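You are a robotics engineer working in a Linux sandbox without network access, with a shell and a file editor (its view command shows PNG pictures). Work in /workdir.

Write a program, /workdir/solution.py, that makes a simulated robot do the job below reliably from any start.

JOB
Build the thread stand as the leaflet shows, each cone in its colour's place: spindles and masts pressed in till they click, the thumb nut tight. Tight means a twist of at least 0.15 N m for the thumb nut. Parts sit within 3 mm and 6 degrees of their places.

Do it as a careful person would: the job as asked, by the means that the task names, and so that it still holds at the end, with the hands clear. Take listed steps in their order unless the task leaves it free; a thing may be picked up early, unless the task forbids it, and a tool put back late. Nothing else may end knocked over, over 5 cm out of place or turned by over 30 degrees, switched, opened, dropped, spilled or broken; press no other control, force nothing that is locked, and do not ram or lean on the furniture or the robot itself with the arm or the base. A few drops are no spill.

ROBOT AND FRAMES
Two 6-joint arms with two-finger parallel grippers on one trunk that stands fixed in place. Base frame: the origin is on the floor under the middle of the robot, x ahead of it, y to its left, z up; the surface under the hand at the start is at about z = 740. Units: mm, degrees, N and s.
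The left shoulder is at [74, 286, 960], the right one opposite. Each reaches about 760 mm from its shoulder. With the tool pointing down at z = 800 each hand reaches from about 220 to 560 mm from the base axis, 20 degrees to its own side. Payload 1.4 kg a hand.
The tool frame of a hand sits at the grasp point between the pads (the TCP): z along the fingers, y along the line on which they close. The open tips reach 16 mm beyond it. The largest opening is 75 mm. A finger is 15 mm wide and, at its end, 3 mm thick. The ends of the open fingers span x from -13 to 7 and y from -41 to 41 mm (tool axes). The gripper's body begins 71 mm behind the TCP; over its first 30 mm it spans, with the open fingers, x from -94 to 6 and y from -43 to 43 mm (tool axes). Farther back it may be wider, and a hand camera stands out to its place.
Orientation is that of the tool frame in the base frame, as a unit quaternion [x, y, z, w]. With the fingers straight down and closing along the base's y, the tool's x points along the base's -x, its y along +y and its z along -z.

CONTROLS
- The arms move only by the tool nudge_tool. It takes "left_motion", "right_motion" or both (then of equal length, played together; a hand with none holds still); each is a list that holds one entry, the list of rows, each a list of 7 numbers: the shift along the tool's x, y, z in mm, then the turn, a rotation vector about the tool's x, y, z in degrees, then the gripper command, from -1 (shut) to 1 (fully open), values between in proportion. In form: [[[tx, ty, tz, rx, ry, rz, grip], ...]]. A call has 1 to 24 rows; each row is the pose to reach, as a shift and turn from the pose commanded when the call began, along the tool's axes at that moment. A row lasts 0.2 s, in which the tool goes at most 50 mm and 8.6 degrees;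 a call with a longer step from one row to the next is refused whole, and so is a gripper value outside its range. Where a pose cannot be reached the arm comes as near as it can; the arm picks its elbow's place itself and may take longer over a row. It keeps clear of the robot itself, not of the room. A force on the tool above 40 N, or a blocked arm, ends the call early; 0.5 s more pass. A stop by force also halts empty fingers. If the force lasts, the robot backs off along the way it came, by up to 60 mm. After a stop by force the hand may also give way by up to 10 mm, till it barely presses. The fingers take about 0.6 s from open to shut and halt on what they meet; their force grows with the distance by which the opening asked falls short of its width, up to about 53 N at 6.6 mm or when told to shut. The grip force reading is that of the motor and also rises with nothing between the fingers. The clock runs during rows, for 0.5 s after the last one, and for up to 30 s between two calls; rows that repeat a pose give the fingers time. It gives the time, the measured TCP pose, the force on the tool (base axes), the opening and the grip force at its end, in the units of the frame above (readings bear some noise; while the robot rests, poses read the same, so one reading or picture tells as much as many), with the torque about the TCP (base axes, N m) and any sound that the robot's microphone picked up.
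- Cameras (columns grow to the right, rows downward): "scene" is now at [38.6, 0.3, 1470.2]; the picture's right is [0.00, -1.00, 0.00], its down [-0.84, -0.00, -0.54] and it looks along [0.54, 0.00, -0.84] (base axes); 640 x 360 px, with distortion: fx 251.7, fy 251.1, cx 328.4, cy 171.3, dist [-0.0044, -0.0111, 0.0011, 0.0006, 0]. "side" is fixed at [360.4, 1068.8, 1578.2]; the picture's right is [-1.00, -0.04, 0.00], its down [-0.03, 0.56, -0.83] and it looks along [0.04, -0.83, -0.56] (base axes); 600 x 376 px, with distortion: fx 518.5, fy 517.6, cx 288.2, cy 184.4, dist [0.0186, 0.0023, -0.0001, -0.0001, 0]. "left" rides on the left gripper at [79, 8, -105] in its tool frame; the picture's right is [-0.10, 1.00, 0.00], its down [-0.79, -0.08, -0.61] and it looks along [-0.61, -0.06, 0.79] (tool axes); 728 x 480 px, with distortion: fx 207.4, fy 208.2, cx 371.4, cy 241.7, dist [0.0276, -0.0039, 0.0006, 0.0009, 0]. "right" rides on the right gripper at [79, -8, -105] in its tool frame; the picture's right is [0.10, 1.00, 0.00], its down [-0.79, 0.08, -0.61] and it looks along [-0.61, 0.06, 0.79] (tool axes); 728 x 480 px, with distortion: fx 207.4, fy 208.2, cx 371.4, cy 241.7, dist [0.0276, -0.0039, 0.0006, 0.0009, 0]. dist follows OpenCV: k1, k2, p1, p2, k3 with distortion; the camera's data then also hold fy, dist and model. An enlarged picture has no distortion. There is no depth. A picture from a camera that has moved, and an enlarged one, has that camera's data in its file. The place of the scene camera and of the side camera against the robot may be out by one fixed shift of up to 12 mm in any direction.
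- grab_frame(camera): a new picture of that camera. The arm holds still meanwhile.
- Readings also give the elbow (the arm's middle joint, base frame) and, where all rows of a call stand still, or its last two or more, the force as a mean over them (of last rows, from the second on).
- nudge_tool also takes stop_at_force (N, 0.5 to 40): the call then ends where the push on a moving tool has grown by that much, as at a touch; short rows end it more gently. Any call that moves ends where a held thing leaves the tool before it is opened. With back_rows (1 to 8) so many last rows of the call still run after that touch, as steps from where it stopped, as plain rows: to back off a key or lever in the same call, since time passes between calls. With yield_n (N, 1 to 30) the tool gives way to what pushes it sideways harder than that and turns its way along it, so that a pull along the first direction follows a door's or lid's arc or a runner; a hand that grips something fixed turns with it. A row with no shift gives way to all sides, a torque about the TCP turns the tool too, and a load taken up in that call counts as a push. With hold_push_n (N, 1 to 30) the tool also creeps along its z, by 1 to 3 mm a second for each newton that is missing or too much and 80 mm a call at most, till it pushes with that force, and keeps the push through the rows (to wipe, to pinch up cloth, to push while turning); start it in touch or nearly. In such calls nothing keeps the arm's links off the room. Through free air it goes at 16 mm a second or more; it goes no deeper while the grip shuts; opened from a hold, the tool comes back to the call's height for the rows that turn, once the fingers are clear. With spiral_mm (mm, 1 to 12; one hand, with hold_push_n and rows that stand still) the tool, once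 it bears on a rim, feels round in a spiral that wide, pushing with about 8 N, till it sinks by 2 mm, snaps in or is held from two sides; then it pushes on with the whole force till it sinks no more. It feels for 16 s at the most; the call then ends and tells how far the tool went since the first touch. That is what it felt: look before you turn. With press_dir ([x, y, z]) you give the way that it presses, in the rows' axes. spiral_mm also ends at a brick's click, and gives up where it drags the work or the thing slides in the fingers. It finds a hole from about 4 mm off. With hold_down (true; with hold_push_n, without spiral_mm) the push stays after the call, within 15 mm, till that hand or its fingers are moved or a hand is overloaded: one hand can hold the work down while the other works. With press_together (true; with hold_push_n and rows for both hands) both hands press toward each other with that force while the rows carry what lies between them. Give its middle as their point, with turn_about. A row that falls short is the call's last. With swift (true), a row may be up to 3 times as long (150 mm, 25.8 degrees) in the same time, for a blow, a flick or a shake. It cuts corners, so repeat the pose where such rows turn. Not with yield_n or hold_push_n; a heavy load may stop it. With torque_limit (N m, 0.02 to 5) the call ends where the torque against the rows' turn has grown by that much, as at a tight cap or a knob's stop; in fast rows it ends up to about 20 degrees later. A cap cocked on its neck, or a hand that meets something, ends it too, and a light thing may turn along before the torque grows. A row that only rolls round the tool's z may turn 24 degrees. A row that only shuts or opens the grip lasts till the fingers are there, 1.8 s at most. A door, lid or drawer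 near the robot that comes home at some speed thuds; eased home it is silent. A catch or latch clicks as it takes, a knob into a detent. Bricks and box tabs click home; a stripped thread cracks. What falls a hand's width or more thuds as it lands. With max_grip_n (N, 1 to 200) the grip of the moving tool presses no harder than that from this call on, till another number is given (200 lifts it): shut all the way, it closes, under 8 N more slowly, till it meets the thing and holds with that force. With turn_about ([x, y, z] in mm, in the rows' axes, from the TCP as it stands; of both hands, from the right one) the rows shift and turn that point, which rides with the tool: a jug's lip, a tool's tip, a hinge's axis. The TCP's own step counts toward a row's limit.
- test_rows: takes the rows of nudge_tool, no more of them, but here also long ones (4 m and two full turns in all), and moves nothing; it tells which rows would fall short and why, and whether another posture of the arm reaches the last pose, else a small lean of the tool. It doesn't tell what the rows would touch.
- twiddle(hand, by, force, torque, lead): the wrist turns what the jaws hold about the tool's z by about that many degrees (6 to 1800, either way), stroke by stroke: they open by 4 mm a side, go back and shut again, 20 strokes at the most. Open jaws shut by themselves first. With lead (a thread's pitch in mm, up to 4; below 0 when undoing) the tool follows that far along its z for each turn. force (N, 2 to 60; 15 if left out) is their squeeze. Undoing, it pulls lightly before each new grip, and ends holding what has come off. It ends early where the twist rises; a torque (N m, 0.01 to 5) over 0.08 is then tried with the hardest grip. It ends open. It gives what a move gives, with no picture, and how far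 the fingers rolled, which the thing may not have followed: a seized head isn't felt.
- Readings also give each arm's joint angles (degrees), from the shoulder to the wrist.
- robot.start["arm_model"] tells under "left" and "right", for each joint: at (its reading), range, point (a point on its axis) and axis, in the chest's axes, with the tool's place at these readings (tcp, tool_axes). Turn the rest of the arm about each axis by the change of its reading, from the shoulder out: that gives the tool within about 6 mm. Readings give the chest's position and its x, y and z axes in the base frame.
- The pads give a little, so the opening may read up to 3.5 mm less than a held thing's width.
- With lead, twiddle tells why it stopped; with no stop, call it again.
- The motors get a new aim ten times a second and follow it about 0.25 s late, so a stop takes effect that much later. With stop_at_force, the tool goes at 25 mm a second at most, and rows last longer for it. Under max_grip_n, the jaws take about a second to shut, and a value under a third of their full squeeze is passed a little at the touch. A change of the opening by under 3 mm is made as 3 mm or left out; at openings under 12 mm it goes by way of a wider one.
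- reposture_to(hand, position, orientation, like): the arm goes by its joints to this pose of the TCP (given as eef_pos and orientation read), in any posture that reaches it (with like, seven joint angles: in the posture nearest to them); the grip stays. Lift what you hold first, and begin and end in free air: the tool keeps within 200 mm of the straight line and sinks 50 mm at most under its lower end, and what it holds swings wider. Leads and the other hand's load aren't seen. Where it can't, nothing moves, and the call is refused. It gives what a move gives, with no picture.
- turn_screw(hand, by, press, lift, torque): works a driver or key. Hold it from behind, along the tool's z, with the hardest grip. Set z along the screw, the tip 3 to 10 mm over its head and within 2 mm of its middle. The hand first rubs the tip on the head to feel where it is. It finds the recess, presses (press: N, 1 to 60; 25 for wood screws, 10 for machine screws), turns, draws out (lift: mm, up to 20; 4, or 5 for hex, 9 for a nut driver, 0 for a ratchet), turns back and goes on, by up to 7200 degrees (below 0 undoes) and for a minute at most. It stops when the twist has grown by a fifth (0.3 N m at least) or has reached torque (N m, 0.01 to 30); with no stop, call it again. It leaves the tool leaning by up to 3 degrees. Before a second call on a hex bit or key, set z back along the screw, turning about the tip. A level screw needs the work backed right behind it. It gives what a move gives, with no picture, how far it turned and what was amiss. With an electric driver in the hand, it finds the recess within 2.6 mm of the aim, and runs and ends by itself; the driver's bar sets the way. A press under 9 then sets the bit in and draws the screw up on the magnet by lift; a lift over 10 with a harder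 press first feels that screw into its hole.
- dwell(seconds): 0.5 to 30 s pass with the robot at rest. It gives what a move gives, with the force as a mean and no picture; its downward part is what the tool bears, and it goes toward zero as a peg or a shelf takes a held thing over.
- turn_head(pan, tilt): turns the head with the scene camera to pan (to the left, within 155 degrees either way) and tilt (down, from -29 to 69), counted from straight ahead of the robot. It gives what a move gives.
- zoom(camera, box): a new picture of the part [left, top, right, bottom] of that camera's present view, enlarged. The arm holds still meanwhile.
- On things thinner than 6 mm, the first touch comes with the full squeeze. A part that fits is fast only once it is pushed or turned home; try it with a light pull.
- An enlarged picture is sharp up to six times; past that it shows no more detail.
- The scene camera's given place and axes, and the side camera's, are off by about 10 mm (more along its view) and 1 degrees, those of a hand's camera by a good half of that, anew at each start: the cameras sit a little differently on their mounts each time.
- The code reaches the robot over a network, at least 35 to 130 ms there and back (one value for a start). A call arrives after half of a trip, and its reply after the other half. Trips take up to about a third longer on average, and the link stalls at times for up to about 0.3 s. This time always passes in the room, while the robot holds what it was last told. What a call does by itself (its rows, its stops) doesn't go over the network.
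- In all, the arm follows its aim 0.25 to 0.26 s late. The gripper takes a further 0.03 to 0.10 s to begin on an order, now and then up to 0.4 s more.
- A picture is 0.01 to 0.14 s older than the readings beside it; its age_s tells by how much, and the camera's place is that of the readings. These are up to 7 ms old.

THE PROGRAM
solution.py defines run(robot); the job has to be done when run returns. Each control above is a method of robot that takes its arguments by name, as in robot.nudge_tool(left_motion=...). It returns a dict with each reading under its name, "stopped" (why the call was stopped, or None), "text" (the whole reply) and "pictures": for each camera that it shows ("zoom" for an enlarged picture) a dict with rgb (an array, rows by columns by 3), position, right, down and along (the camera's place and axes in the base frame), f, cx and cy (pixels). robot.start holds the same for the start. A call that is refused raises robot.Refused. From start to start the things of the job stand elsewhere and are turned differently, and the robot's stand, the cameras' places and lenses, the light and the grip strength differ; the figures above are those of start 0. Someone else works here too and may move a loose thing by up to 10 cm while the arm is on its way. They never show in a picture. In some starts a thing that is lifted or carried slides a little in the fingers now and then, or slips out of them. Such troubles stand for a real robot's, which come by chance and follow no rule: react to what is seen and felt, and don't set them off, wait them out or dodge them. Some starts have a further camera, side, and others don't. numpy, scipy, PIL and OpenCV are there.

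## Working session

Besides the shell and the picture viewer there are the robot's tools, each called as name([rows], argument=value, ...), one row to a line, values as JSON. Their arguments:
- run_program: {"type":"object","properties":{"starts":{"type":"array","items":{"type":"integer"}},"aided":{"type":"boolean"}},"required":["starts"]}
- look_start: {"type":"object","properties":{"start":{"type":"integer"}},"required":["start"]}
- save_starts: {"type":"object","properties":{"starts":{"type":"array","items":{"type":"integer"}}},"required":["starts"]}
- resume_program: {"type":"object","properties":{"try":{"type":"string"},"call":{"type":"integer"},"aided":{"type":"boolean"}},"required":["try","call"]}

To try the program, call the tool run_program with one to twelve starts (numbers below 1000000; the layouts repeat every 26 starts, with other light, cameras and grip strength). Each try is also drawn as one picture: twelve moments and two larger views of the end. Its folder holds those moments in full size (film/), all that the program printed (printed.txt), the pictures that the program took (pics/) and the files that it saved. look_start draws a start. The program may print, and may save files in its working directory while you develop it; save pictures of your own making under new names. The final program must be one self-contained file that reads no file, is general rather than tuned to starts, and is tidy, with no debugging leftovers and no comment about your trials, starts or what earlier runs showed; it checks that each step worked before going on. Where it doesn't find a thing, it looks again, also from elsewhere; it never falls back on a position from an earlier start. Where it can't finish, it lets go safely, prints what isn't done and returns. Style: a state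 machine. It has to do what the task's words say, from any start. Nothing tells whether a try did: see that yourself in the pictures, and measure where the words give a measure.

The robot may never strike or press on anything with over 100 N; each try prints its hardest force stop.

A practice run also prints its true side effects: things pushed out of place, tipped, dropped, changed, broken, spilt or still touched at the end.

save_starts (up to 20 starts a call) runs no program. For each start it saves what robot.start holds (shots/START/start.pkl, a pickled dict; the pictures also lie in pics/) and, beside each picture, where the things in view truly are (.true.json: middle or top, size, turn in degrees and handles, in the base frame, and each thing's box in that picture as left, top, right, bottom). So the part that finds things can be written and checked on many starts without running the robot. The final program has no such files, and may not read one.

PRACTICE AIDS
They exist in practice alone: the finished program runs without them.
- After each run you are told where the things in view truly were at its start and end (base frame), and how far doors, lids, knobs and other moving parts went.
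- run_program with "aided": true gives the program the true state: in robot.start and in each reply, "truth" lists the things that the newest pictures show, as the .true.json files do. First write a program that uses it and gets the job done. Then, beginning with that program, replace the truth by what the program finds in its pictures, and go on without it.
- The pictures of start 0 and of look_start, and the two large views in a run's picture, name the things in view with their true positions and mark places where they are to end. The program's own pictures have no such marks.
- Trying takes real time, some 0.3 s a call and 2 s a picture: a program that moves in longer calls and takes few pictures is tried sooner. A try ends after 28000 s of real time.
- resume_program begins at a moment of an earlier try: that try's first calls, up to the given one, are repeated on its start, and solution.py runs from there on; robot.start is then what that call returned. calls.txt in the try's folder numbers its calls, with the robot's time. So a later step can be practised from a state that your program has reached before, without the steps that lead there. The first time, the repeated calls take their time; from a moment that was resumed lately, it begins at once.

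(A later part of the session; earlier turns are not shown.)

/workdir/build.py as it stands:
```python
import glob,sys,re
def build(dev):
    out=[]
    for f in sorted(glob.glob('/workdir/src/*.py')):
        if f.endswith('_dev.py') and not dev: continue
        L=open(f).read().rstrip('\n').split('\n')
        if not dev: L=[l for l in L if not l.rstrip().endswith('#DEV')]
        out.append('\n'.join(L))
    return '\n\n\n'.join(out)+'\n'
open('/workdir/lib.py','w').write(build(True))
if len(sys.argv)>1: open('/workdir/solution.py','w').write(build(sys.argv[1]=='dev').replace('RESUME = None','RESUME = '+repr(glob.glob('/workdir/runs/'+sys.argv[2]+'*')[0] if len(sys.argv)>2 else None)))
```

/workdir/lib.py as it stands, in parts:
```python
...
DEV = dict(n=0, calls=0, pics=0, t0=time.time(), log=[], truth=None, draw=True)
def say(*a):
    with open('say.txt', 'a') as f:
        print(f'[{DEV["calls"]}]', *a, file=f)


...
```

```bash
cd /workdir && grep "MOVE\|TROUBLE\|SEATED\|STATE stage" runs/043_start246/say.txt | cut -c1-130; python3 build.py final && cp solution.py tmp/final_v3.py && python3 tmp/unused.py; grep -c "say(\|dev_\|DEV\|pickle" solution.py; awk '{ if (length($0) > m) m = length($0) } END { print m }' solution.py; python3 -c "import solution"
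```

```text
[305] TROUBLE Setback('the holder does not go into its place')
[321] TROUBLE Setback('the holder does not go into its place')
[335] TROUBLE Setback('the holder does not go into its place')
[338] STATE stage tries 5 t 663.5
[350] MOVE holder [365.05 291.03 765.41] 93 l p49 az107 d0 $1.4 -> seat l p38 az-78 d0 $3.2
[376] SEATED holder True [ 0.22  0.57 -0.22] 1.1 yaw 22.9 736.6 T[500.0, -134.0, 795.0] y67.0 t0
[377] MOVE pink cone [584.19 182.02 749.96] 3 l p37 az1 d0 $0.7 -> seat l p40 az-39 d0 $0.7
[394] SEATED pink cone True [-2.38 -0.08 -0.44] 0.3 yaw -39.9 769.1 T[499.0, -51.0, 825.0] y42.0 t0
0
129
```

run_program(starts=[248,249,253,256,260,261,262,264,265,266,272,298], aided=false)

```text
start 248: the program ran to its end; ended at 1431 s after 777 calls; force stops 0; side effects: none; picture: runs/044_start248/film.png
truly, at the start (base frame, mm): cone dish middle [430.0, 186.0, 754.0], turned 170.0 degrees; cone holder middle [395.0, 274.0, 771.0], turned 58.0 degrees; navy thread cone middle [465.0, 10.0, 801.0], turned 179.0 degrees; cone dish middle [517.0, 377.0, 753.0], turned -6.0 degrees; cone holder middle [379.0, 53.0, 771.0], turned -123.0 degrees; pink thread cone middle [674.0, 142.0, 801.0], turned -148.0 degrees; cone dish middle [609.0, 287.0, 754.0], turned 95.0 degrees; cone holder middle [441.0, -127.0, 771.0], turned -112.0 degrees; yellow thread cone middle [786.0, 356.0, 762.0], turned -104.0 degrees; thread guide middle [657.0, -368.0, 757.0], turned -163.0 degrees; spacer collar middle [430.0, -415.0, 761.0], turned -90.0 degrees; spindle middle [430.0, -240.0, 802.0], turned -90.0 degrees; spindle middle [430.0, -295.0, 802.0], turned -90.0 degrees; spindle middle [430.0, -350.0, 802.0], turned -90.0 degrees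; black mast middle [505.0, -250.0, 818.0], turned -90.0 degrees; silver mast middle [505.0, -325.0, 826.0], turned -90.0 degrees
truly, at the end (base frame, mm): cone dish middle [549.0, -50.0, 774.0], turned 120.0 degrees; cone holder middle [549.0, -135.0, 795.0], turned 9.0 degrees; navy thread cone middle [548.0, 35.0, 825.0], turned -174.0 degrees; cone dish middle [549.0, -134.0, 774.0], turned -59.0 degrees; cone holder middle [549.0, -50.0, 795.0], turned -147.0 degrees; pink thread cone middle [548.0, -52.0, 825.0], turned 179.0 degrees; cone dish middle [549.0, 35.0, 774.0], turned 33.0 degrees; cone holder middle [549.0, 35.0, 795.0], turned -89.0 degrees; yellow thread cone middle [548.0, -136.0, 825.0], turned -47.0 degrees; thread guide middle [584.0, -48.0, 1002.0], turned -93.0 degrees; spacer collar middle [617.0, -51.0, 1014.0], turned -41.0 degrees; spindle middle [549.0, -50.0, 805.0], turned -81.0 degrees; spindle middle [549.0, 35.0, 805.0], turned -61.0 degrees; spindle middle [549.0, -135.0, 805.0], turned -59.0 degrees; black mast middle [616.0, -50.0, 838.0], turned -90.0 degrees; silver mast middle [616.0, -50.0, 956.0], turned -90.0 degrees
Trying again, because the left arm cannot reach.
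The thread stand is built, and its nut is tight at 0.37 N m.

start 249: the program ran to its end; ended at 989 s after 577 calls; force stops 0; side effects: none; picture: runs/044_start249/film.png
truly, at the start (base frame, mm): cone dish middle [530.0, 320.0, 754.0], turned -90.0 degrees; cone holder middle [720.0, 122.0, 754.0], turned 102.0 degrees; navy thread cone middle [534.0, 140.0, 801.0], turned -64.0 degrees; cone dish middle [526.0, 412.0, 745.0], turned -18.0 degrees; cone holder middle [679.0, 20.0, 771.0], turned 117.0 degrees; pink thread cone middle [571.0, 234.0, 801.0], turned -161.0 degrees; cone dish middle [383.0, -50.0, 754.0], turned 13.0 degrees; cone holder middle [457.0, 61.0, 771.0], turned -156.0 degrees; yellow thread cone middle [785.0, 242.0, 792.0], turned 3.0 degrees; thread guide middle [655.0, -364.0, 757.0], turned 24.0 degrees; spacer collar middle [430.0, -415.0, 761.0], turned -90.0 degrees; spindle middle [430.0, -240.0, 802.0], turned -90.0 degrees; spindle middle [430.0, -295.0, 802.0], turned -90.0 degrees; spindle middle [430.0, -350.0, 802.0], turned -90.0 degrees; black mast middle [505.0, -250.0, 818.0], turned -90.0 degrees; silver mast middle [505.0, -325.0, 826.0], turned -90.0 degrees
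truly, at the end (base frame, mm): cone dish middle [534.0, -145.0, 774.0], turned -113.0 degrees; cone holder middle [537.0, 26.0, 795.0], turned 45.0 degrees; navy thread cone middle [534.0, 140.0, 801.0], turned -64.0 degrees; cone dish middle [536.0, -59.0, 774.0], turned -50.0 degrees; cone holder middle [679.0, 20.0, 771.0], turned 117.0 degrees; pink thread cone middle [571.0, 234.0, 801.0], turned -161.0 degrees; cone dish middle [536.0, 26.0, 774.0], turned 41.0 degrees; cone holder middle [536.0, -59.0, 795.0], turned -149.0 degrees; yellow thread cone middle [785.0, 242.0, 792.0], turned 3.0 degrees; thread guide middle [655.0, -364.0, 757.0], turned 24.0 degrees; spacer collar middle [430.0, -415.0, 761.0], turned -90.0 degrees; spindle middle [535.0, -59.0, 805.0], turned -83.0 degrees; spindle middle [537.0, 26.0, 805.0], turned -61.0 degrees; spindle middle [534.0, -144.0, 805.0], turned -59.0 degrees; black mast middle [505.0, -250.0, 818.0], turned -90.0 degrees; silver mast middle [505.0, -325.0, 826.0], turned -90.0 degrees
Trying again, because the holder lies otherwise than planned for.
Trying again, because no holder was found.
Trying again, because no holder was found.
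Trying again, because no holder was found.
Stopped because no holder was found.
Not fitted: holder, pink cone, navy cone, yellow cone, black mast, silver mast, guide, collar, nut. The nut is not tight.

start 253: the program ran to its end; ended at 363 s after 330 calls; force stops 0; side effects: none; picture: runs/044_start253/film.png
truly, at the start (base frame, mm): cone dish middle [787.0, 347.0, 745.0], turned -162.0 degrees; cone holder middle [610.0, 307.0, 771.0], turned -158.0 degrees; navy thread cone middle [544.0, 243.0, 801.0], turned -2.0 degrees; cone dish middle [543.0, 151.0, 754.0], turned -51.0 degrees; cone holder middle [672.0, 179.0, 771.0], turned 89.0 degrees; pink thread cone middle [417.0, -63.0, 801.0], turned 165.0 degrees; cone dish middle [457.0, 55.0, 754.0], turned 168.0 degrees; cone holder middle [449.0, 257.0, 771.0], turned 67.0 degrees; yellow thread cone middle [457.0, 413.0, 792.0], turned -6.0 degrees; thread guide middle [640.0, -357.0, 757.0], turned 162.0 degrees; spacer collar middle [430.0, -415.0, 761.0], turned -90.0 degrees; spindle middle [430.0, -240.0, 802.0], turned -90.0 degrees; spindle middle [430.0, -295.0, 802.0], turned -90.0 degrees; spindle middle [430.0, -350.0, 802.0], turned -90.0 degrees; black mast middle [505.0, -250.0, 818.0], turned -90.0 degrees; silver mast middle [505.0, -325.0, 826.0], turned -90.0 degrees
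truly, at the end (base frame, mm): cone dish middle [787.0, 347.0, 745.0], turned -162.0 degrees; cone holder middle [610.0, 307.0, 771.0], turned -158.0 degrees; navy thread cone middle [544.0, 243.0, 801.0], turned -2.0 degrees; cone dish middle [543.0, 151.0, 754.0], turned -51.0 degrees; cone holder middle [672.0, 179.0, 771.0], turned 89.0 degrees; pink thread cone middle [417.0, -63.0, 801.0], turned 165.0 degrees; cone dish middle [457.0, 55.0, 754.0], turned 168.0 degrees; cone holder middle [449.0, 257.0, 771.0], turned 67.0 degrees; yellow thread cone middle [457.0, 413.0, 792.0], turned -6.0 degrees; thread guide middle [640.0, -357.0, 757.0], turned 162.0 degrees; spacer collar middle [430.0, -415.0, 761.0], turned -90.0 degrees; spindle middle [550.0, -50.0, 805.0], turned -71.0 degrees; spindle middle [549.0, 35.0, 805.0], turned -41.0 degrees; spindle middle [430.0, -350.0, 802.0], turned -90.0 degrees; black mast middle [505.0, -250.0, 818.0], turned -90.0 degrees; silver mast middle [505.0, -325.0, 826.0], turned -90.0 degrees
Trying again, because the spindle cannot be gripped where it seems to lie.
Trying again, because the spindle cannot be gripped where it seems to lie.
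Trying again, because the spindle is not where it was last seen.
Trying again, because the spindle cannot be gripped where it seems to lie.
Trying again, because the spindle cannot be gripped where it seems to lie.
Trying again, because the spindle is not where it was last seen.
Trying again, because the spindle cannot be gripped where it seems to lie.
Stopped because the spindle is not where it was last seen.
Not fitted: spindle, dish, dish, dish, holder, holder, holder, pink cone, navy cone, yellow cone, black mast, silver mast, guide, collar, nut. The nut is not tight.

start 256: the program ran to its end; ended at 1391 s after 822 calls; force stops 0; side effects: none; picture: runs/044_start256/film.png
truly, at the start (base frame, mm): cone dish middle [456.0, 430.0, 752.0], turned 77.0 degrees; cone holder middle [659.0, 495.0, 762.0], turned -154.0 degrees; navy thread cone middle [578.0, 294.0, 801.0], turned -23.0 degrees; cone dish middle [754.0, 338.0, 745.0], turned -155.0 degrees; cone holder middle [423.0, 17.0, 771.0], turned -128.0 degrees; pink thread cone middle [659.0, 190.0, 801.0], turned -135.0 degrees; cone dish middle [392.0, -97.0, 754.0], turned 117.0 degrees; cone holder middle [383.0, 128.0, 771.0], turned -9.0 degrees; yellow thread cone middle [550.0, 208.0, 801.0], turned 79.0 degrees; thread guide middle [653.0, -275.0, 757.0], turned -2.0 degrees; spacer collar middle [430.0, -365.0, 761.0], turned -90.0 degrees; spindle middle [430.0, -190.0, 802.0], turned -90.0 degrees; spindle middle [430.0, -245.0, 802.0], turned -90.0 degrees; spindle middle [430.0, -300.0, 802.0], turned -90.0 degrees; black mast middle [505.0, -200.0, 818.0], turned -90.0 degrees; silver mast middle [505.0, -275.0, 826.0], turned -90.0 degrees
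truly, at the end (base frame, mm): cone dish middle [520.0, 86.0, 774.0], turned -12.0 degrees; cone holder middle [521.0, 1.0, 795.0], turned 147.0 degrees; navy thread cone middle [520.0, 85.0, 825.0], turned -42.0 degrees; cone dish middle [523.0, -86.0, 774.0], turned -171.0 degrees; cone holder middle [519.0, 85.0, 795.0], turned -121.0 degrees; pink thread cone middle [522.0, 1.0, 825.0], turned -179.0 degrees; cone dish middle [520.0, 0.0, 774.0], turned 149.0 degrees; cone holder middle [522.0, -85.0, 795.0], turned -24.0 degrees; yellow thread cone middle [523.0, -85.0, 825.0], turned 74.0 degrees; thread guide middle [556.0, 1.0, 1002.0], turned -91.0 degrees; spacer collar middle [588.0, 0.0, 1014.0], turned -38.0 degrees; spindle middle [521.0, 0.0, 805.0], turned -72.0 degrees; spindle middle [520.0, 85.0, 805.0], turned -59.0 degrees; spindle middle [522.0, -85.0, 805.0], turned -70.0 degrees; black mast middle [588.0, 1.0, 838.0], turned -89.0 degrees; silver mast middle [588.0, 1.0, 956.0], turned -89.0 degrees
Trying again, because the grip on the dish missed.
Trying again, because the dish lies otherwise than planned for.
Trying again, because the holder is not where it was last seen.
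The thread stand is built, and its nut is tight at 0.39 N m.

start 260: the program ran to its end; ended at 1305 s after 708 calls; force stops 0; side effects: none; picture: runs/044_start260/film.png
truly, at the start (base frame, mm): cone dish middle [357.0, 343.0, 750.0], turned -169.0 degrees; cone holder middle [326.0, 29.0, 771.0], turned 15.0 degrees; navy thread cone middle [702.0, 185.0, 792.0], turned 54.0 degrees; cone dish middle [568.0, 101.0, 754.0], turned -35.0 degrees; cone holder middle [720.0, 309.0, 762.0], turned 75.0 degrees; pink thread cone middle [473.0, 371.0, 792.0], turned 176.0 degrees; cone dish middle [356.0, 257.0, 754.0], turned 5.0 degrees; cone holder middle [523.0, 180.0, 771.0], turned 39.0 degrees; yellow thread cone middle [518.0, 258.0, 801.0], turned -105.0 degrees; thread guide middle [538.0, -512.0, 757.0], turned -72.0 degrees; spacer collar middle [380.0, -465.0, 761.0], turned -90.0 degrees; spindle middle [380.0, -290.0, 802.0], turned -90.0 degrees; spindle middle [380.0, -345.0, 802.0], turned -90.0 degrees; spindle middle [380.0, -400.0, 802.0], turned -90.0 degrees; black mast middle [455.0, -300.0, 818.0], turned -90.0 degrees; silver mast middle [455.0, -375.0, 826.0], turned -90.0 degrees
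truly, at the end (base frame, mm): cone dish middle [499.0, -185.0, 774.0], turned 118.0 degrees; cone holder middle [499.0, -100.0, 795.0], turned -14.0 degrees; navy thread cone middle [498.0, -15.0, 825.0], turned 26.0 degrees; cone dish middle [500.0, -14.0, 774.0], turned -56.0 degrees; cone holder middle [499.0, -185.0, 795.0], turned 53.0 degrees; pink thread cone middle [500.0, -101.0, 825.0], turned 122.0 degrees; cone dish middle [499.0, -99.0, 774.0], turned -47.0 degrees; cone holder middle [499.0, -15.0, 795.0], turned 12.0 degrees; yellow thread cone middle [499.0, -187.0, 825.0], turned -125.0 degrees; thread guide middle [535.0, -100.0, 1002.0], turned -91.0 degrees; spacer collar middle [566.0, -101.0, 1014.0], turned -51.0 degrees; spindle middle [499.0, -185.0, 805.0], turned -90.0 degrees; spindle middle [500.0, -15.0, 805.0], turned -50.0 degrees; spindle middle [499.0, -100.0, 805.0], turned -50.0 degrees; black mast middle [566.0, -100.0, 838.0], turned -90.0 degrees; silver mast middle [566.0, -100.0, 956.0], turned -89.0 degrees
Trying again, because the dish does not sit in its place.
Trying again, because the pink cone does not sit in its place.
The thread stand is built, and its nut is tight at 0.40 N m.

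start 261: the program ran to its end; ended at 1360 s after 823 calls; force stops 0; side effects: none; picture: runs/044_start261/film.png
truly, at the start (base frame, mm): cone dish middle [503.0, 395.0, 754.0], turned 61.0 degrees; cone holder middle [514.0, 306.0, 771.0], turned -113.0 degrees; navy thread cone middle [676.0, 207.0, 801.0], turned 72.0 degrees; cone dish middle [712.0, 342.0, 751.0], turned -7.0 degrees; cone holder middle [410.0, 318.0, 771.0], turned -15.0 degrees; pink thread cone middle [411.0, 186.0, 801.0], turned -107.0 degrees; cone dish middle [450.0, -99.0, 754.0], turned 82.0 degrees; cone holder middle [420.0, 400.0, 771.0], turned 134.0 degrees; yellow thread cone middle [597.0, 459.0, 792.0], turned -64.0 degrees; thread guide middle [630.0, -340.0, 757.0], turned -91.0 degrees; spacer collar middle [430.0, -365.0, 761.0], turned -90.0 degrees; spindle middle [430.0, -190.0, 802.0], turned -90.0 degrees; spindle middle [430.0, -245.0, 802.0], turned -90.0 degrees; spindle middle [430.0, -300.0, 802.0], turned -90.0 degrees; black mast middle [505.0, -200.0, 818.0], turned -90.0 degrees; silver mast middle [505.0, -275.0, 826.0], turned -90.0 degrees
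truly, at the end (base frame, mm): cone dish middle [529.0, 53.0, 774.0], turned 26.0 degrees; cone holder middle [526.0, -32.0, 795.0], turned -160.0 degrees; navy thread cone middle [528.0, 53.0, 825.0], turned 57.0 degrees; cone dish middle [521.0, -117.0, 774.0], turned -32.0 degrees; cone holder middle [522.0, -117.0, 795.0], turned -93.0 degrees; pink thread cone middle [527.0, -32.0, 825.0], turned -131.0 degrees; cone dish middle [525.0, -32.0, 774.0], turned 99.0 degrees; cone holder middle [529.0, 53.0, 795.0], turned 108.0 degrees; yellow thread cone middle [521.0, -116.0, 825.0], turned -98.0 degrees; thread guide middle [560.0, -33.0, 1002.0], turned -94.0 degrees; spindle middle [525.0, -32.0, 805.0], turned -75.0 degrees; spindle middle [529.0, 53.0, 805.0], turned -57.0 degrees; black mast middle [592.0, -35.0, 838.0], turned -92.0 degrees; silver mast middle [592.0, -35.0, 956.0], turned -92.0 degrees; thumb nut middle [592.0, -35.0, 1025.0], turned 47.0 degrees; coiled strap middle [460.0, 581.0, 749.0], turned 90.0 degrees
Trying again, because the holder is not where it was last seen.
The thread stand is built, and its nut is tight at 0.53 N m.

start 262: the program ran to its end; ended at 1538 s after 831 calls; force stops 0; side effects: none; picture: runs/044_start262/film.png
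truly, at the start (base frame, mm): cone dish middle [445.0, 172.0, 754.0], turned 157.0 degrees; cone holder middle [602.0, 256.0, 771.0], turned -58.0 degrees; navy thread cone middle [678.0, 447.0, 801.0], turned -165.0 degrees; cone dish middle [688.0, 282.0, 754.0], turned 2.0 degrees; cone holder middle [484.0, 398.0, 771.0], turned -4.0 degrees; pink thread cone middle [425.0, 546.0, 792.0], turned -156.0 degrees; cone dish middle [390.0, 288.0, 754.0], turned -86.0 degrees; cone holder middle [430.0, -8.0, 771.0], turned 71.0 degrees; yellow thread cone middle [549.0, 513.0, 792.0], turned 150.0 degrees; thread guide middle [646.0, -294.0, 757.0], turned 122.0 degrees; spacer collar middle [430.0, -315.0, 761.0], turned -90.0 degrees; spindle middle [430.0, -140.0, 802.0], turned -90.0 degrees; spindle middle [430.0, -195.0, 802.0], turned -90.0 degrees; spindle middle [430.0, -250.0, 802.0], turned -90.0 degrees; black mast middle [505.0, -150.0, 818.0], turned -90.0 degrees; silver mast middle [505.0, -225.0, 826.0], turned -90.0 degrees
truly, at the end (base frame, mm): cone dish middle [550.0, 136.0, 774.0], turned 156.0 degrees; cone holder middle [549.0, 51.0, 795.0], turned -75.0 degrees; navy thread cone middle [550.0, 134.0, 825.0], turned 165.0 degrees; cone dish middle [550.0, 51.0, 774.0], turned -8.0 degrees; cone holder middle [549.0, -34.0, 795.0], turned -45.0 degrees; pink thread cone middle [549.0, 50.0, 825.0], turned 142.0 degrees; cone dish middle [551.0, -34.0, 774.0], turned -126.0 degrees; cone holder middle [549.0, 136.0, 795.0], turned 113.0 degrees; yellow thread cone middle [549.0, -33.0, 825.0], turned 120.0 degrees; thread guide middle [585.0, 51.0, 1002.0], turned -91.0 degrees; spacer collar middle [618.0, 50.0, 1014.0], turned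 -23.0 degrees; spindle middle [550.0, 50.0, 805.0], turned -62.0 degrees; spindle middle [550.0, 135.0, 805.0], turned -49.0 degrees; spindle middle [550.0, -35.0, 805.0], turned -71.0 degrees; black mast middle [617.0, 50.0, 838.0], turned -90.0 degrees; silver mast middle [617.0, 50.0, 956.0], turned -89.0 degrees
The thread stand is built, and its nut is tight at 0.36 N m.

start 264: the program ran to its end; ended at 1382 s after 724 calls; force stops 0; side effects: none; picture: runs/044_start264/film.png
truly, at the start (base frame, mm): cone dish middle [499.0, 381.0, 752.0], turned -151.0 degrees; cone holder middle [379.0, 362.0, 771.0], turned -172.0 degrees; navy thread cone middle [791.0, 197.0, 792.0], turned 143.0 degrees; cone dish middle [529.0, 169.0, 754.0], turned -26.0 degrees; cone holder middle [442.0, 242.0, 771.0], turned -10.0 degrees; pink thread cone middle [632.0, 174.0, 801.0], turned -99.0 degrees; cone dish middle [372.0, 35.0, 754.0], turned -23.0 degrees; cone holder middle [449.0, 149.0, 771.0], turned 127.0 degrees; yellow thread cone middle [722.0, 366.0, 762.0], turned 98.0 degrees; thread guide middle [577.0, -311.0, 757.0], turned 54.0 degrees; spacer collar middle [380.0, -415.0, 761.0], turned -90.0 degrees; spindle middle [380.0, -240.0, 802.0], turned -90.0 degrees; spindle middle [380.0, -295.0, 802.0], turned -90.0 degrees; spindle middle [380.0, -350.0, 802.0], turned -90.0 degrees; black mast middle [455.0, -250.0, 818.0], turned -90.0 degrees; silver mast middle [455.0, -325.0, 826.0], turned -90.0 degrees
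truly, at the end (base frame, mm): cone dish middle [500.0, -135.0, 774.0], turned 149.0 degrees; cone holder middle [499.0, -135.0, 795.0], turned 144.0 degrees; navy thread cone middle [499.0, 34.0, 825.0], turned 123.0 degrees; cone dish middle [499.0, 35.0, 774.0], turned -55.0 degrees; cone holder middle [499.0, 34.0, 795.0], turned -37.0 degrees; pink thread cone middle [501.0, -51.0, 825.0], turned -128.0 degrees; cone dish middle [500.0, -51.0, 774.0], turned -54.0 degrees; cone holder middle [500.0, -51.0, 795.0], turned 122.0 degrees; yellow thread cone middle [498.0, -136.0, 825.0], turned 93.0 degrees; thread guide middle [534.0, -49.0, 1002.0], turned -93.0 degrees; spacer collar middle [567.0, -51.0, 1014.0], turned -25.0 degrees; spindle middle [499.0, -50.0, 805.0], turned -57.0 degrees; spindle middle [499.0, 35.0, 805.0], turned -60.0 degrees; spindle middle [499.0, -135.0, 805.0], turned -69.0 degrees; black mast middle [566.0, -50.0, 838.0], turned -90.0 degrees; silver mast middle [566.0, -50.0, 956.0], turned -90.0 degrees
The thread stand is built, and its nut is tight at 0.38 N m.

start 265: the program ran to its end; ended at 1329 s after 759 calls; force stops 0; side effects: none; picture: runs/044_start265/film.png
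truly, at the start (base frame, mm): cone dish middle [367.0, 380.0, 745.0], turned 106.0 degrees; cone holder middle [422.0, 260.0, 771.0], turned -176.0 degrees; navy thread cone middle [500.0, 98.0, 801.0], turned 73.0 degrees; cone dish middle [684.0, 293.0, 745.0], turned -74.0 degrees; cone holder middle [418.0, -110.0, 771.0], turned -61.0 degrees; pink thread cone middle [350.0, 256.0, 801.0], turned -76.0 degrees; cone dish middle [386.0, -11.0, 754.0], turned 28.0 degrees; cone holder middle [575.0, 158.0, 771.0], turned 23.0 degrees; yellow thread cone middle [578.0, 309.0, 801.0], turned 84.0 degrees; thread guide middle [598.0, -388.0, 757.0], turned -94.0 degrees; spacer collar middle [380.0, -465.0, 761.0], turned -90.0 degrees; spindle middle [380.0, -290.0, 802.0], turned -90.0 degrees; spindle middle [380.0, -345.0, 802.0], turned -90.0 degrees; spindle middle [380.0, -400.0, 802.0], turned -90.0 degrees; black mast middle [455.0, -300.0, 818.0], turned -90.0 degrees; silver mast middle [455.0, -375.0, 826.0], turned -90.0 degrees
truly, at the end (base frame, mm): cone dish middle [500.0, -185.0, 774.0], turned 19.0 degrees; cone holder middle [500.0, -184.0, 795.0], turned 100.0 degrees; navy thread cone middle [499.0, -13.0, 825.0], turned 69.0 degrees; cone dish middle [500.0, -15.0, 774.0], turned -144.0 degrees; cone holder middle [500.0, -100.0, 795.0], turned -45.0 degrees; pink thread cone middle [500.0, -99.0, 825.0], turned 177.0 degrees; cone dish middle [500.0, -100.0, 774.0], turned 4.0 degrees; cone holder middle [500.0, -14.0, 795.0], turned 14.0 degrees; yellow thread cone middle [499.0, -183.0, 825.0], turned 52.0 degrees; thread guide middle [535.0, -99.0, 1002.0], turned -91.0 degrees; spacer collar middle [567.0, -100.0, 1014.0],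 turned -1.0 degrees; spindle middle [500.0, -100.0, 805.0], turned -69.0 degrees; spindle middle [500.0, -15.0, 805.0], turned -31.0 degrees; spindle middle [500.0, -185.0, 805.0], turned -44.0 degrees; black mast middle [567.0, -100.0, 838.0], turned -89.0 degrees; silver mast middle [567.0, -100.0, 956.0], turned -90.0 degrees
Trying again, because the spindle lies otherwise than planned for.
Trying again, because the spindle lies otherwise than planned for.
Trying again, because no free way for the left arm.
Trying again, because the right arm was stopped: stopped in row 5 (right hand): the held thing left the tool; the commanded pose is now the measured one.
Trying again, because the pink cone is not where it was last seen.
Trying again, because the right arm was stopped: stopped in row 6 (right hand): the held thing left the tool; the commanded pose is now the measured one.
The thread stand is built, and its nut is tight at 0.41 N m.

start 266: the program ran to its end; ended at 1290 s after 719 calls; force stops 0; side effects: none; picture: runs/044_start266/film.png
truly, at the start (base frame, mm): cone dish middle [506.0, 312.0, 754.0], turned 116.0 degrees; cone holder middle [369.0, 213.0, 771.0], turned 125.0 degrees; navy thread cone middle [702.0, 433.0, 762.0], turned -44.0 degrees; cone dish middle [521.0, 217.0, 754.0], turned 151.0 degrees; cone holder middle [515.0, 422.0, 762.0], turned 90.0 degrees; pink thread cone middle [596.0, 130.0, 801.0], turned 178.0 degrees; cone dish middle [445.0, 129.0, 754.0], turned -173.0 degrees; cone holder middle [356.0, 433.0, 762.0], turned 81.0 degrees; yellow thread cone middle [769.0, 249.0, 792.0], turned 21.0 degrees; thread guide middle [578.0, -340.0, 757.0], turned -90.0 degrees; spacer collar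 middle [380.0, -415.0, 761.0], turned -90.0 degrees; spindle middle [380.0, -240.0, 802.0], turned -90.0 degrees; spindle middle [380.0, -295.0, 802.0], turned -90.0 degrees; spindle middle [380.0, -350.0, 802.0], turned -90.0 degrees; black mast middle [455.0, -250.0, 818.0], turned -90.0 degrees; silver mast middle [455.0, -325.0, 826.0], turned -90.0 degrees
truly, at the end (base frame, mm): cone dish middle [499.0, -134.0, 774.0], turned 105.0 degrees; cone holder middle [500.0, -50.0, 795.0], turned 66.0 degrees; navy thread cone middle [499.0, 35.0, 825.0], turned -60.0 degrees; cone dish middle [500.0, 36.0, 774.0], turned 129.0 degrees; cone holder middle [500.0, 35.0, 795.0], turned 12.0 degrees; pink thread cone middle [500.0, -51.0, 825.0], turned 158.0 degrees; cone dish middle [500.0, -50.0, 774.0], turned 156.0 degrees; cone holder middle [500.0, -135.0, 795.0], turned 45.0 degrees; yellow thread cone middle [500.0, -134.0, 825.0], turned 10.0 degrees; thread guide middle [535.0, -49.0, 1002.0], turned -92.0 degrees; spacer collar middle [567.0, -50.0, 1014.0], turned -36.0 degrees; spindle middle [500.0, -50.0, 805.0], turned -70.0 degrees; spindle middle [500.0, 35.0, 805.0], turned -60.0 degrees; spindle middle [500.0, -135.0, 805.0], turned -70.0 degrees; black mast middle [567.0, -50.0, 838.0], turned -90.0 degrees; silver mast middle [567.0, -50.0, 956.0], turned -90.0 degrees
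The thread stand is built, and its nut is tight at 0.30 N m.

start 272: the program ran to its end; ended at 1334 s after 708 calls; force stops 0; side effects: none; picture: runs/044_start272/film.png
truly, at the start (base frame, mm): cone dish middle [600.0, 352.0, 754.0], turned 178.0 degrees; cone holder middle [392.0, 253.0, 771.0], turned -55.0 degrees; navy thread cone middle [488.0, 245.0, 801.0], turned 69.0 degrees; cone dish middle [349.0, -20.0, 754.0], turned -108.0 degrees; cone holder middle [341.0, 184.0, 771.0], turned -12.0 degrees; pink thread cone middle [586.0, 196.0, 801.0], turned 81.0 degrees; cone dish middle [432.0, 133.0, 754.0], turned 46.0 degrees; cone holder middle [681.0, 117.0, 754.0], turned 80.0 degrees; yellow thread cone middle [758.0, 214.0, 792.0], turned -106.0 degrees; thread guide middle [410.0, -506.0, 753.0], turned -167.0 degrees; spacer collar middle [380.0, -415.0, 761.0], turned -90.0 degrees; spindle middle [380.0, -240.0, 802.0], turned -90.0 degrees; spindle middle [380.0, -295.0, 802.0], turned -90.0 degrees; spindle middle [380.0, -350.0, 802.0], turned -90.0 degrees; black mast middle [455.0, -250.0, 818.0], turned -90.0 degrees; silver mast middle [455.0, -325.0, 826.0], turned -90.0 degrees
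truly, at the end (base frame, mm): cone dish middle [500.0, 36.0, 774.0], turned 148.0 degrees; cone holder middle [500.0, 35.0, 795.0], turned -80.0 degrees; navy thread cone middle [501.0, 36.0, 825.0], turned 50.0 degrees; cone dish middle [500.0, -135.0, 774.0], turned -127.0 degrees; cone holder middle [499.0, -50.0, 795.0], turned -68.0 degrees; pink thread cone middle [499.0, -50.0, 825.0], turned 42.0 degrees; cone dish middle [500.0, -50.0, 774.0], turned 29.0 degrees; cone holder middle [500.0, -134.0, 795.0], turned 79.0 degrees; yellow thread cone middle [500.0, -133.0, 825.0], turned -115.0 degrees; thread guide middle [535.0, -49.0, 1002.0], turned -92.0 degrees; spacer collar middle [567.0, -50.0, 1014.0], turned -54.0 degrees; spindle middle [500.0, -50.0, 805.0], turned -70.0 degrees; spindle middle [500.0, 35.0, 805.0], turned -59.0 degrees; spindle middle [500.0, -135.0, 805.0], turned -70.0 degrees; black mast middle [567.0, -50.0, 838.0], turned -90.0 degrees; silver mast middle [567.0, -50.0, 956.0], turned -90.0 degrees
The thread stand is built, and its nut is tight at 0.36 N m.

start 298: the program ran to its end; ended at 1488 s after 853 calls; force stops 0; side effects: none; picture: runs/044_start298/film.png
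truly, at the start (base frame, mm): cone dish middle [600.0, 352.0, 754.0], turned 178.0 degrees; cone holder middle [392.0, 253.0, 771.0], turned -55.0 degrees; navy thread cone middle [488.0, 245.0, 801.0], turned 69.0 degrees; cone dish middle [349.0, -20.0, 754.0], turned -108.0 degrees; cone holder middle [341.0, 184.0, 771.0], turned -12.0 degrees; pink thread cone middle [586.0, 196.0, 801.0], turned 81.0 degrees; cone dish middle [432.0, 133.0, 754.0], turned 46.0 degrees; cone holder middle [681.0, 117.0, 754.0], turned 80.0 degrees; yellow thread cone middle [758.0, 214.0, 792.0], turned -106.0 degrees; thread guide middle [410.0, -506.0, 753.0], turned -167.0 degrees; spacer collar middle [380.0, -415.0, 761.0], turned -90.0 degrees; spindle middle [380.0, -240.0, 802.0], turned -90.0 degrees; spindle middle [380.0, -295.0, 802.0], turned -90.0 degrees; spindle middle [380.0, -350.0, 802.0], turned -90.0 degrees; black mast middle [455.0, -250.0, 818.0], turned -90.0 degrees; silver mast middle [455.0, -325.0, 826.0], turned -90.0 degrees
truly, at the end (base frame, mm): cone dish middle [499.0, 36.0, 774.0], turned 148.0 degrees; cone holder middle [499.0, -135.0, 795.0], turned -102.0 degrees; navy thread cone middle [499.0, 35.0, 825.0], turned 49.0 degrees; cone dish middle [499.0, -135.0, 774.0], turned -127.0 degrees; cone holder middle [500.0, -50.0, 795.0], turned -56.0 degrees; pink thread cone middle [500.0, -51.0, 825.0], turned 42.0 degrees; cone dish middle [500.0, -49.0, 774.0], turned 29.0 degrees; cone holder middle [499.0, 36.0, 795.0], turned 79.0 degrees; yellow thread cone middle [500.0, -134.0, 825.0], turned -105.0 degrees; thread guide middle [535.0, -49.0, 1002.0], turned -92.0 degrees; spacer collar middle [567.0, -50.0, 1014.0],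 turned -34.0 degrees; spindle middle [500.0, -50.0, 805.0], turned -70.0 degrees; spindle middle [500.0, 35.0, 805.0], turned -59.0 degrees; spindle middle [499.0, -135.0, 805.0], turned -68.0 degrees; black mast middle [567.0, -50.0, 838.0], turned -90.0 degrees; silver mast middle [566.0, -50.0, 956.0], turned -90.0 degrees
Trying again, because the holder cannot be gripped where it seems to lie.
The thread stand is built, and its nut is tight at 0.35 N m.
```

```bash
cd /workdir && cat src/58_search.py && sed -n 1,215p src/57_survey.py
```

```text
# ---------------------------------------------------------------- looking round

OVERVIEW = np.array([(250, -680, 740), (250, 720, 740), (900, 680, 740), (900, -560, 740), (980, 0, 1020)])
SEARCH_ORDER = ('navy cone', 'pink cone', 'yellow cone', 'holder', 'dish', 'guide', 'collar', 'nut',
                'black mast', 'silver mast', 'spindle')
CALIBRATION_POSES = (((420, 200, 990), -10, 70, 0), ((520, 120, 1010), -40, 55, 30), ((480, 330, 980), -30, 65, -50))


def aim_head(world, pan):
    """Turns the head to the table and finds the mat, from which everything else is measured."""
    link = world.link
    link.call('turn_head', pan=pan, tilt=55)
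    picture = link.call('grab_frame', camera='scene')['pictures']['scene']
    world.head = Camera(link, 'scene', Body('lens', camera_pose(picture)), picture)
    view = world.head.mosaic(OVERVIEW)
    world.mat = find_mat(view)
    return view


def survey(world, view):
    """Brings the world up to date with a view of the whole table."""
    scan = Scan(world, view)
    scan.find_base()
    if not world.leaflet:
        world.leaflet = next((body for _, body in scan.upright('leaflet', 120, 2, np.arange(-40, 41, 4))), None)
    scan.review()
    scan.find_stock()
    scan.find_parts(SEARCH_ORDER)
    world.clutter = scan.clutter()
    dev_survey(world, view)  #DEV


def undisturbed(world):
    """Whether a glance with the head shows the base and the loose parts where they were."""
    bodies = [world.base, *world.loose()]
    view = world.head.closeup(np.vstack([apply(b.pose, b.shape.tips) for b in bodies]), 10)
    found = [Trace(view, body, world.scenery(view.eye), 2.0).support(2.0) for body in bodies]
    say('glance', ' '.join(f'{b.kind[:3]}{e.mean():.2f}/{len(e)}' for b, e in zip(bodies, found) if len(e) and e.mean() < 0.6))  #DEV
    return all(len(edges) < 30 or edges.mean() > 0.33 for edges in found)


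def search(world, name):
    """Looks for a part with the hand cameras, from one side after another."""
    spots = [p.middle for p in world.phantoms if p.name == name][-1:]
    spots += list(apply(world.mat.pose, [(x, y, 0) for x in (130, -80) for y in (-130, 130, -380, 380)]))
    for spot in spots:
        for arm in sorted(world.arms, key=lambda arm: norm(arm.root - spot)):
            world.park(world.other(arm))
            if world.watch(arm, spot + level(circle(30, count=8), 25), dips=(42, 70), distances=(200, 320), may_hide=0.25):
                view = arm.camera.mosaic(spot + level(circle(190, count=12), 0), 400.0)
                world.locate([view])
                with contextlib.suppress(Setback):
                    Scan(world, view).find_parts([name])
                break
        if world.loose(name):
            return True
    return False


def calibrate(world, arm):
    """Learns where the arm's camera is: on the hand by the fingers, in the room by the things on the mat."""
    lens, glimpses, located = Body('lens', np.eye(4)), [], 0
    arm.set_gap(OPEN)
    world.park(world.other(arm))
    for place, azimuth, pitch, roll in CALIBRATION_POSES:
        place = np.multiply(place, (1, arm.side, 1)) + EY * world.base.at[1]
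        world.travel(arm, arm.model.solve(frame(aimed(azimuth * arm.side, pitch, roll * arm.side), place)))
        world.base_play = BASE_PUSHED
        located += world.locate([arm.camera.whole()], tries=25, least=0.65)
        tips = apply(arm.tool.pose, [(x, y, z) for y in (-42, 42) for x, z in ((6, 16), (-30, -15), (6, -30))])
        glimpses.append(arm.camera.closeup(tips, 12))
        glimpses[-1].eye = lens
    lens.pose = arm.model.mount()
    H = np.eye(len(arm.model.values))[Calibration.MOUNT]
    fingers = [Body(f.kind, f.local) for f in arm.fingers]
    fit = Fit(list(itertools.product(glimpses, fingers)), {lens: arm.model.doubt(H)}).search().refine()
    dev_fit('fingers', fit)  #DEV
    if located < 2 or fit.support()[0] < 0.6:
        raise Setback(f'the {arm.name} camera cannot find its place')
    arm.model.learn(H, *fit.outcome(lens))
    arm.update()
# ---------------------------------------------------------------- searching pictures for things

# A colour is a line in (red less green, blue less green, lightness), counted from the mat's tone, and its width.
COLOURS = {
    'green': ((-0.25, -0.3, -0.4), (-0.58, -0.46, -0.4), (0.12, 0.12, 0.8)),
    'navy': ((0.08, 0.17, -0.3), (0.0, 0.48, -0.3), (0.08, 0.08, 0.8)),
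    'pink': ((0.3, 0.18, 0.2), (0.9, 0.46, -0.1), (0.11, 0.09, 0.8)),
    'yellow': ((0.1, -0.42, 0.2), (0.28, -0.95, -0.2), (0.1, 0.1, 0.8)),
    'brass': ((0.22, -0.55, -0.8), (0.34, -0.95, -0.3), (0.11, 0.13, 0.8)),
    'glare': ((0.07, -0.1, 0.5), (0.12, -0.6, 0.3), (0.06, 0.06, 0.12)),
    'red': ((0.75, -0.1, -0.4), (1.15, -0.2, -0.4), (0.14, 0.12, 0.8)),
    'wood': ((0.15, -0.22, 0.3), (0.25, -0.33, -0.3), (0.05, 0.06, 0.4)),
    'white': ((0.12, -0.11, -0.35), (0.1, -0.08, 0.5), (0.04, 0.05, 0.2)),
    'paper': ((0.12, -0.1, -0.6), (0.09, -0.08, 0.6), (0.07, 0.07, 0.3)),
    'grey': ((0.09, -0.05, -0.7), (0.11, -0.08, 0.3), (0.035, 0.045, 0.3)),
    'slate': ((0.09, -0.02, -0.9), (0.1, -0.02, -0.1), (0.035, 0.04, 0.3)),
    'black': ((0.08, -0.04, -1.2), (0.12, -0.09, -0.6), (0.05, 0.06, 0.2)),
}
PAINT = {'base': ['black'], 'leaflet': ['paper'], 'spindle block': ['wood'], 'mast block': ['wood'],
         'spindle': ['grey'], 'dish': ['green'], 'holder': ['white'], 'navy cone': ['navy'], 'pink cone': ['pink'],
         'yellow cone': ['yellow'], 'black mast': ['black'], 'silver mast': ['grey'], 'guide': ['red'],
         'collar': ['slate'], 'nut': ['brass', 'glare']}
BLOCKS = {'spindle': ('spindle block', 3.8), 'black mast': ('mast block', 3.0), 'silver mast': ('mast block', 3.0)}
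CELL = 2.0
PLAN = np.dstack(np.meshgrid(np.arange(270, 1300, CELL), np.arange(-760, 860, CELL), [MAT_TOP], indexing='ij'))
WORKPLACE = (np.abs(PLAN[..., 0] - 605) < 315) & (np.abs(PLAN[..., 1]) < 740)
EYE_DOUBT = spread(14, 1.5)
PEG_HEIGHT, CLUTTER_HEIGHT = 8.0, 25.0


def blurred(image, mm):
    return cv2.GaussianBlur(np.float32(image), (0, 0), mm / CELL)


def likeness(tint, colour):
    """From 0 to 1: how near each tint is to the colour."""
    a, b, width = np.float32(COLOURS[colour])
    way, off = (b - a) / width, (tint - a) / width
    off -= np.clip(off @ way / (way @ way), 0, 1)[..., None] * way
    return np.exp(-((off ** 2).sum(-1) / 3) ** 2)


def find_mat(view):
    """Finds the pale blue mat, and by its outline the true pose of the camera."""
    blue = view.tone[..., 2] - view.tone[..., 0]
    mask = cv2.morphologyEx(np.uint8(blue > np.percentile(blue, 93) - 0.2), cv2.MORPH_OPEN, np.ones((9, 9)))
    plan = view.sample(np.float32(mask), view.project(PLAN[::4, ::4])[0]) * view.covers(PLAN[::4, ::4])
    offsets = np.dstack(np.meshgrid(*[np.arange(-60, 61) * 4 * CELL] * 2, indexing='ij'))
    found = []
    for turn in range(-30, 31, 2):
        beyond = (np.abs(offsets @ about(2, turn)[:2, :2]) - MAT_HALF).max(2)
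        match = cv2.filter2D(plan, -1, np.float32(2 * (beyond < 0) - (beyond < 30)), borderType=cv2.BORDER_CONSTANT)
        found.append((match.max(), shift(*PLAN[::4, ::4].reshape(-1, 3)[match.argmax()]) @ spin(turn)))
    mat = Body('mat', max(found, key=by_score)[1])
    sketch = copy.copy(view)
    sketch.tone = cv2.GaussianBlur(np.float32(np.dstack([mask] * 3)), (0, 0), 0.8)
    fit = Fit([(sketch, mat)], {view.eye: EYE_DOUBT, mat: spread((15, 15, 0), (0, 0, 1.5))})
    fit.search().refine((12, 8, 5, 3, 2)).pairs = [(view, mat)]
    if fit.refine((2, 1.5, 1)).support()[0] < 0.55:
        raise Setback('the mat was not found')
    return mat


class Scan:
    """A view laid out on the table's plan, where things are sought by colour and proven by their edges."""

    def __init__(self, world, view):
        self.world, self.view = world, view
        self.tone = view.sample(view.tone, view.project(PLAN)[0])
        self.seen = view.covers(PLAN)
        self.on_mat = world.off_mat(PLAN)[0]
        bare = self.open_ground() & (self.on_mat < -8)
        if bare.sum() < 300:
            raise Setback('too little of the mat is in view')
        mixing = np.float32([[1, 0, 1 / 3], [-1, -1, 1 / 3], [0, 1, 1 / 3]])
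        self.tint = (self.tone - np.median(self.tone[bare], axis=0)) @ mixing
        self.sharp = (norm(np.dstack(np.gradient(self.tone, axis=(0, 1))), axis=2) > 0.13) & (np.abs(self.on_mat) > 4)

    def backdrop(self, points):
        """The spots of the plan before which these points appear."""
        eye = self.view.eye.at
        return eye + (points - eye) * (eye[2] - MAT_TOP) / np.maximum(eye[2] - points[..., 2:], 20)

    def cast(self, points):
        """The cells (column, row) of these points' spots."""
        return ((self.backdrop(points) - PLAN[0, 0]) / CELL)[..., 1::-1]

    def draw(self, canvas, shape, pose, corner=(0, 0)):
        for corners in shape.corners:
            cells = np.clip(self.cast(apply(pose, corners)) - corner, -3000, 3000)
            cv2.fillConvexPoly(canvas, cv2.convexHull(np.int32(cells * 16)), 1, shift=4)
        return canvas

    def open_ground(self, but=()):
        """The cells that are in view and that nothing known hides."""
        known = np.zeros(self.seen.shape, np.uint8)
        for body in self.world.scenery(self.view.eye):
            if body.kind != 'mat' and body not in but and self.view.faces(body):
                self.draw(known, body.shape, body.pose)
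        return self.seen & (cv2.dilate(known, np.ones((3, 3))) == 0)

    def evidence(self, name, but=()):
        """For each cell: 1 if it has this thing's colour, -1 if not, 0 if it cannot be seen."""
        return (2 * np.max([likeness(self.tint, colour) for colour in PAINT[name]], axis=0) - 1) * self.open_ground(but)

    def spots(self, evidence, size, count):
        """The middles of sharply outlined patches of about this size that have the colour, the clearest first."""
        colour = np.maximum(evidence, 0) * (np.abs(self.on_mat) > 2.5)
        score = (blurred(colour, size / 2) - 0.8 * blurred(colour, min(size * 1.5, 120))) * WORKPLACE
        score *= np.minimum(blurred(self.sharp * (evidence != 0), size / 2) * size / 3, 1)
        peaks = (score == cv2.dilate(score, np.ones((int(size / CELL) * 2 + 1,) * 2))) & (score > 0.04)
        return PLAN[peaks][np.argsort(-score[peaks])][:count]

    def placed(self, shape, R, spot):
        """The pose, turned by R and resting on the ground, in which the shape's middle appears before the spot."""
        ray = spot - self.view.eye.at
        height = (MAT_TOP + TABLE_TOP) / 2 + R[2] @ shape.ball[0] - (shape.tips @ R[2]).min()
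        for _ in range(2):
            middle = spot + ray * (height - spot[2]) / ray[2]
            pose = self.world.grounded(shape, frame(R, middle - R @ shape.ball[0]))
            height = apply(pose, shape.ball[0])[2]
        return moved(pose, (spot + ray * (height - spot[2]) / ray[2] - middle) * (1, 1, 0))

    def match(self, evidence, shape, pose, play):
        """How well the shape's silhouette fits the evidence at best within so many millimetres, and the shift to there."""
        cells = self.cast(apply(pose, shape.tips))
        low, high, play = np.int32(cells.min(0)) - 4, np.int32(cells.max(0)) + 6, int(play / CELL)
        if (high - low).max() > 600:
            return -1.0, np.zeros(3)
        inner = self.draw(np.zeros((high - low)[::-1], np.uint8), shape, pose, low)
        band = cv2.dilate(inner, np.ones((7, 7))) - inner
        kernel = np.float32(inner / max(inner.sum(), 1) - 0.5 * band / max(band.sum(), 1))
        around = cv2.warpAffine(evidence, np.c_[np.eye(2), play - low], tuple(int(n) for n in high - low + 2 * play))
        _, best, _, cell = cv2.minMaxLoc(cv2.matchTemplate(around, kernel, cv2.TM_CCORR))
        return best / 1.5, np.array([cell[1] - play, cell[0] - play, 0]) * CELL

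    def guesses(self, evidence, shape, turns, spot):
        """Poses near the spot, one for each of the orientations, with their fit to the evidence."""
        found = []
        for R in turns:
            fit, way = self.match(evidence, shape, self.placed(shape, R, spot), 0.7 * shape.ball[1])
            found.append((fit, self.placed(shape, R, spot + way)))
        return found

    def turns(self, part, spot):
        """The orientations in which the part may rest at the spot; at the mat's edge it may lean."""
        kind, radius = KINDS[part.kind], part.shape.ball[1]
        turns = [about(2, yaw) @ rest[:3, :3] for rest in kind.rests
                 for yaw in ([0] if kind.round and abs(rest[2, 2]) > 0.9 else range(0, 360, 12 if radius > 20 else 20))]
        beyond, outward = self.world.off_mat(spot)
        if abs(beyond) < radius + 15:
            lean = np.cross(EZ, outward) * np.degrees(np.arctan2(6.5, radius))
            turns += [rotation(lean * k) @ R for R in turns if abs(R[2, 2]) > 0.9 for k in (1, 1.8)]
        return turns

    def prove(self, body, evidence, guesses, doubt, tries):
        """Gives the body the guessed pose that explains the most edges, made exact by them; tells how sure that is."""
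        guesses = sorted(guesses, key=lambda guess: -guess[0] - 0.08 * (guess[1][2, 2] > 0.5))
        found = [(0.0, 0.0, body.pose)]
        for fit, body.pose in guesses[:tries]:
            if fit > max(0.2, guesses[0][0] - 0.15) and self.world.gauge([self.view], body, doubt(body), 0.35):
                edges = Trace(self.view, body, self.world.scenery(self.view.eye), 2.0).support(1.2)
                fit = self.match(evidence, body.shape, body.pose, CELL)[0]
                if fit > 0.2 and len(edges) > 40:
                    worth = (edges - 0.35).sum() * (fit + 0.5) * (0.8 if body.axis[2] < -0.5 else 1)
                    found.append((worth, edges.mean() + 0.4 * fit, body.pose))
        _, score, body.pose = max(found, key=by_score)
        return score

    def doubt(self, part):
        """How far a resting part may be from a guess."""
        if abs(self.world.off_mat(part.middle)[0]) > part.shape.ball[1] + 5:
            return spread((2.5, 2.5, 0.3), (0.7, 0.7, 5))
        ray = np.r_[unit(part.middle - self.view.eye.at), 0, 0, 0]
        return spread((2.5, 2.5, 1), (4, 4, 5)) + np.outer(ray, ray) * 4

    def parts(self, name, count, but=()):
        """Up to so many loose parts of this name that are not known yet, the surest first."""
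        evidence, found = self.evidence(name, but), []
        size = np.sort(np.ptp(Part(name, FLAT).shape.tips, axis=0))[1] * 0.6 + 2
        phantoms = [p for p in self.world.phantoms if p.name == name and self.view.eye is self.world.head.eye]
        for spot in self.spots(evidence, min(size, 30), count + 7):
            if sum(score > 0.95 for score, _ in found) >= count:
                break
            part = Part(name, FLAT)
            guesses = self.guesses(evidence, part.shape, self.turns(part, spot), spot)
            score = self.prove(part, evidence, guesses, self.doubt, 26 if size < 25 else 6)
            score -= 0.3 * sum(norm(p.middle - part.middle) < 15 for p in phantoms)
            say('spot', name, spot, round(max(g[0] for g in guesses), 2), round(score, 2), part.at, angle(part.axis, EZ).round())  #DEV
            part.score = score  #DEV
            twins = [entry for entry in found if norm(part.middle - entry[1].middle) < size]
            if score > max([0.65] + [twin[0] for twin in twins]):
                found = [entry for entry in found if entry not in twins] + [(score, part)]
        return [part for _, part in sorted(found, key=by_score, reverse=True)[:count]]

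    def upright(self, kind, size, count, yaws):
        """Things of this kind that stand level, with their scores, the best first."""
        evidence, found = self.evidence(kind), []
        evidence[self.on_mat < 4 if kind == 'leaflet' else self.on_mat > 12] = -1
        for spot in self.spots(evidence, size, count):
            body = Body(kind, FLAT)
            for _ in range(4 if kind == 'leaflet' else 1):
                guesses = self.guesses(evidence, body.shape, about(2, yaws), spot)
                spot = self.backdrop(apply(max(guesses, key=by_score)[1], body.shape.ball[0]))
            score = self.prove(body, evidence, guesses, lambda _: spread((3, 3, 0), (0, 0, 4)), 6)
            say('spot', kind, spot, round(max(g[0] for g in guesses), 2), round(score, 2), body.at, bearing(body.pose[:3, 0]).round())  #DEV
            if score:
                found.append((score, body))
        return sorted(found, key=by_score, reverse=True)

    def find_stock(self):
        """Adds the missing spindles and masts that stand in blocks, and these blocks."""
        world, found = self.world, []
        for kind in dict.fromkeys(stand for name, (stand, _) in BLOCKS.items() if world.missing(name)):
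            blocks = [block for _, block in self.upright(kind, 16, 9, np.arange(-45, 45, 15))]
```

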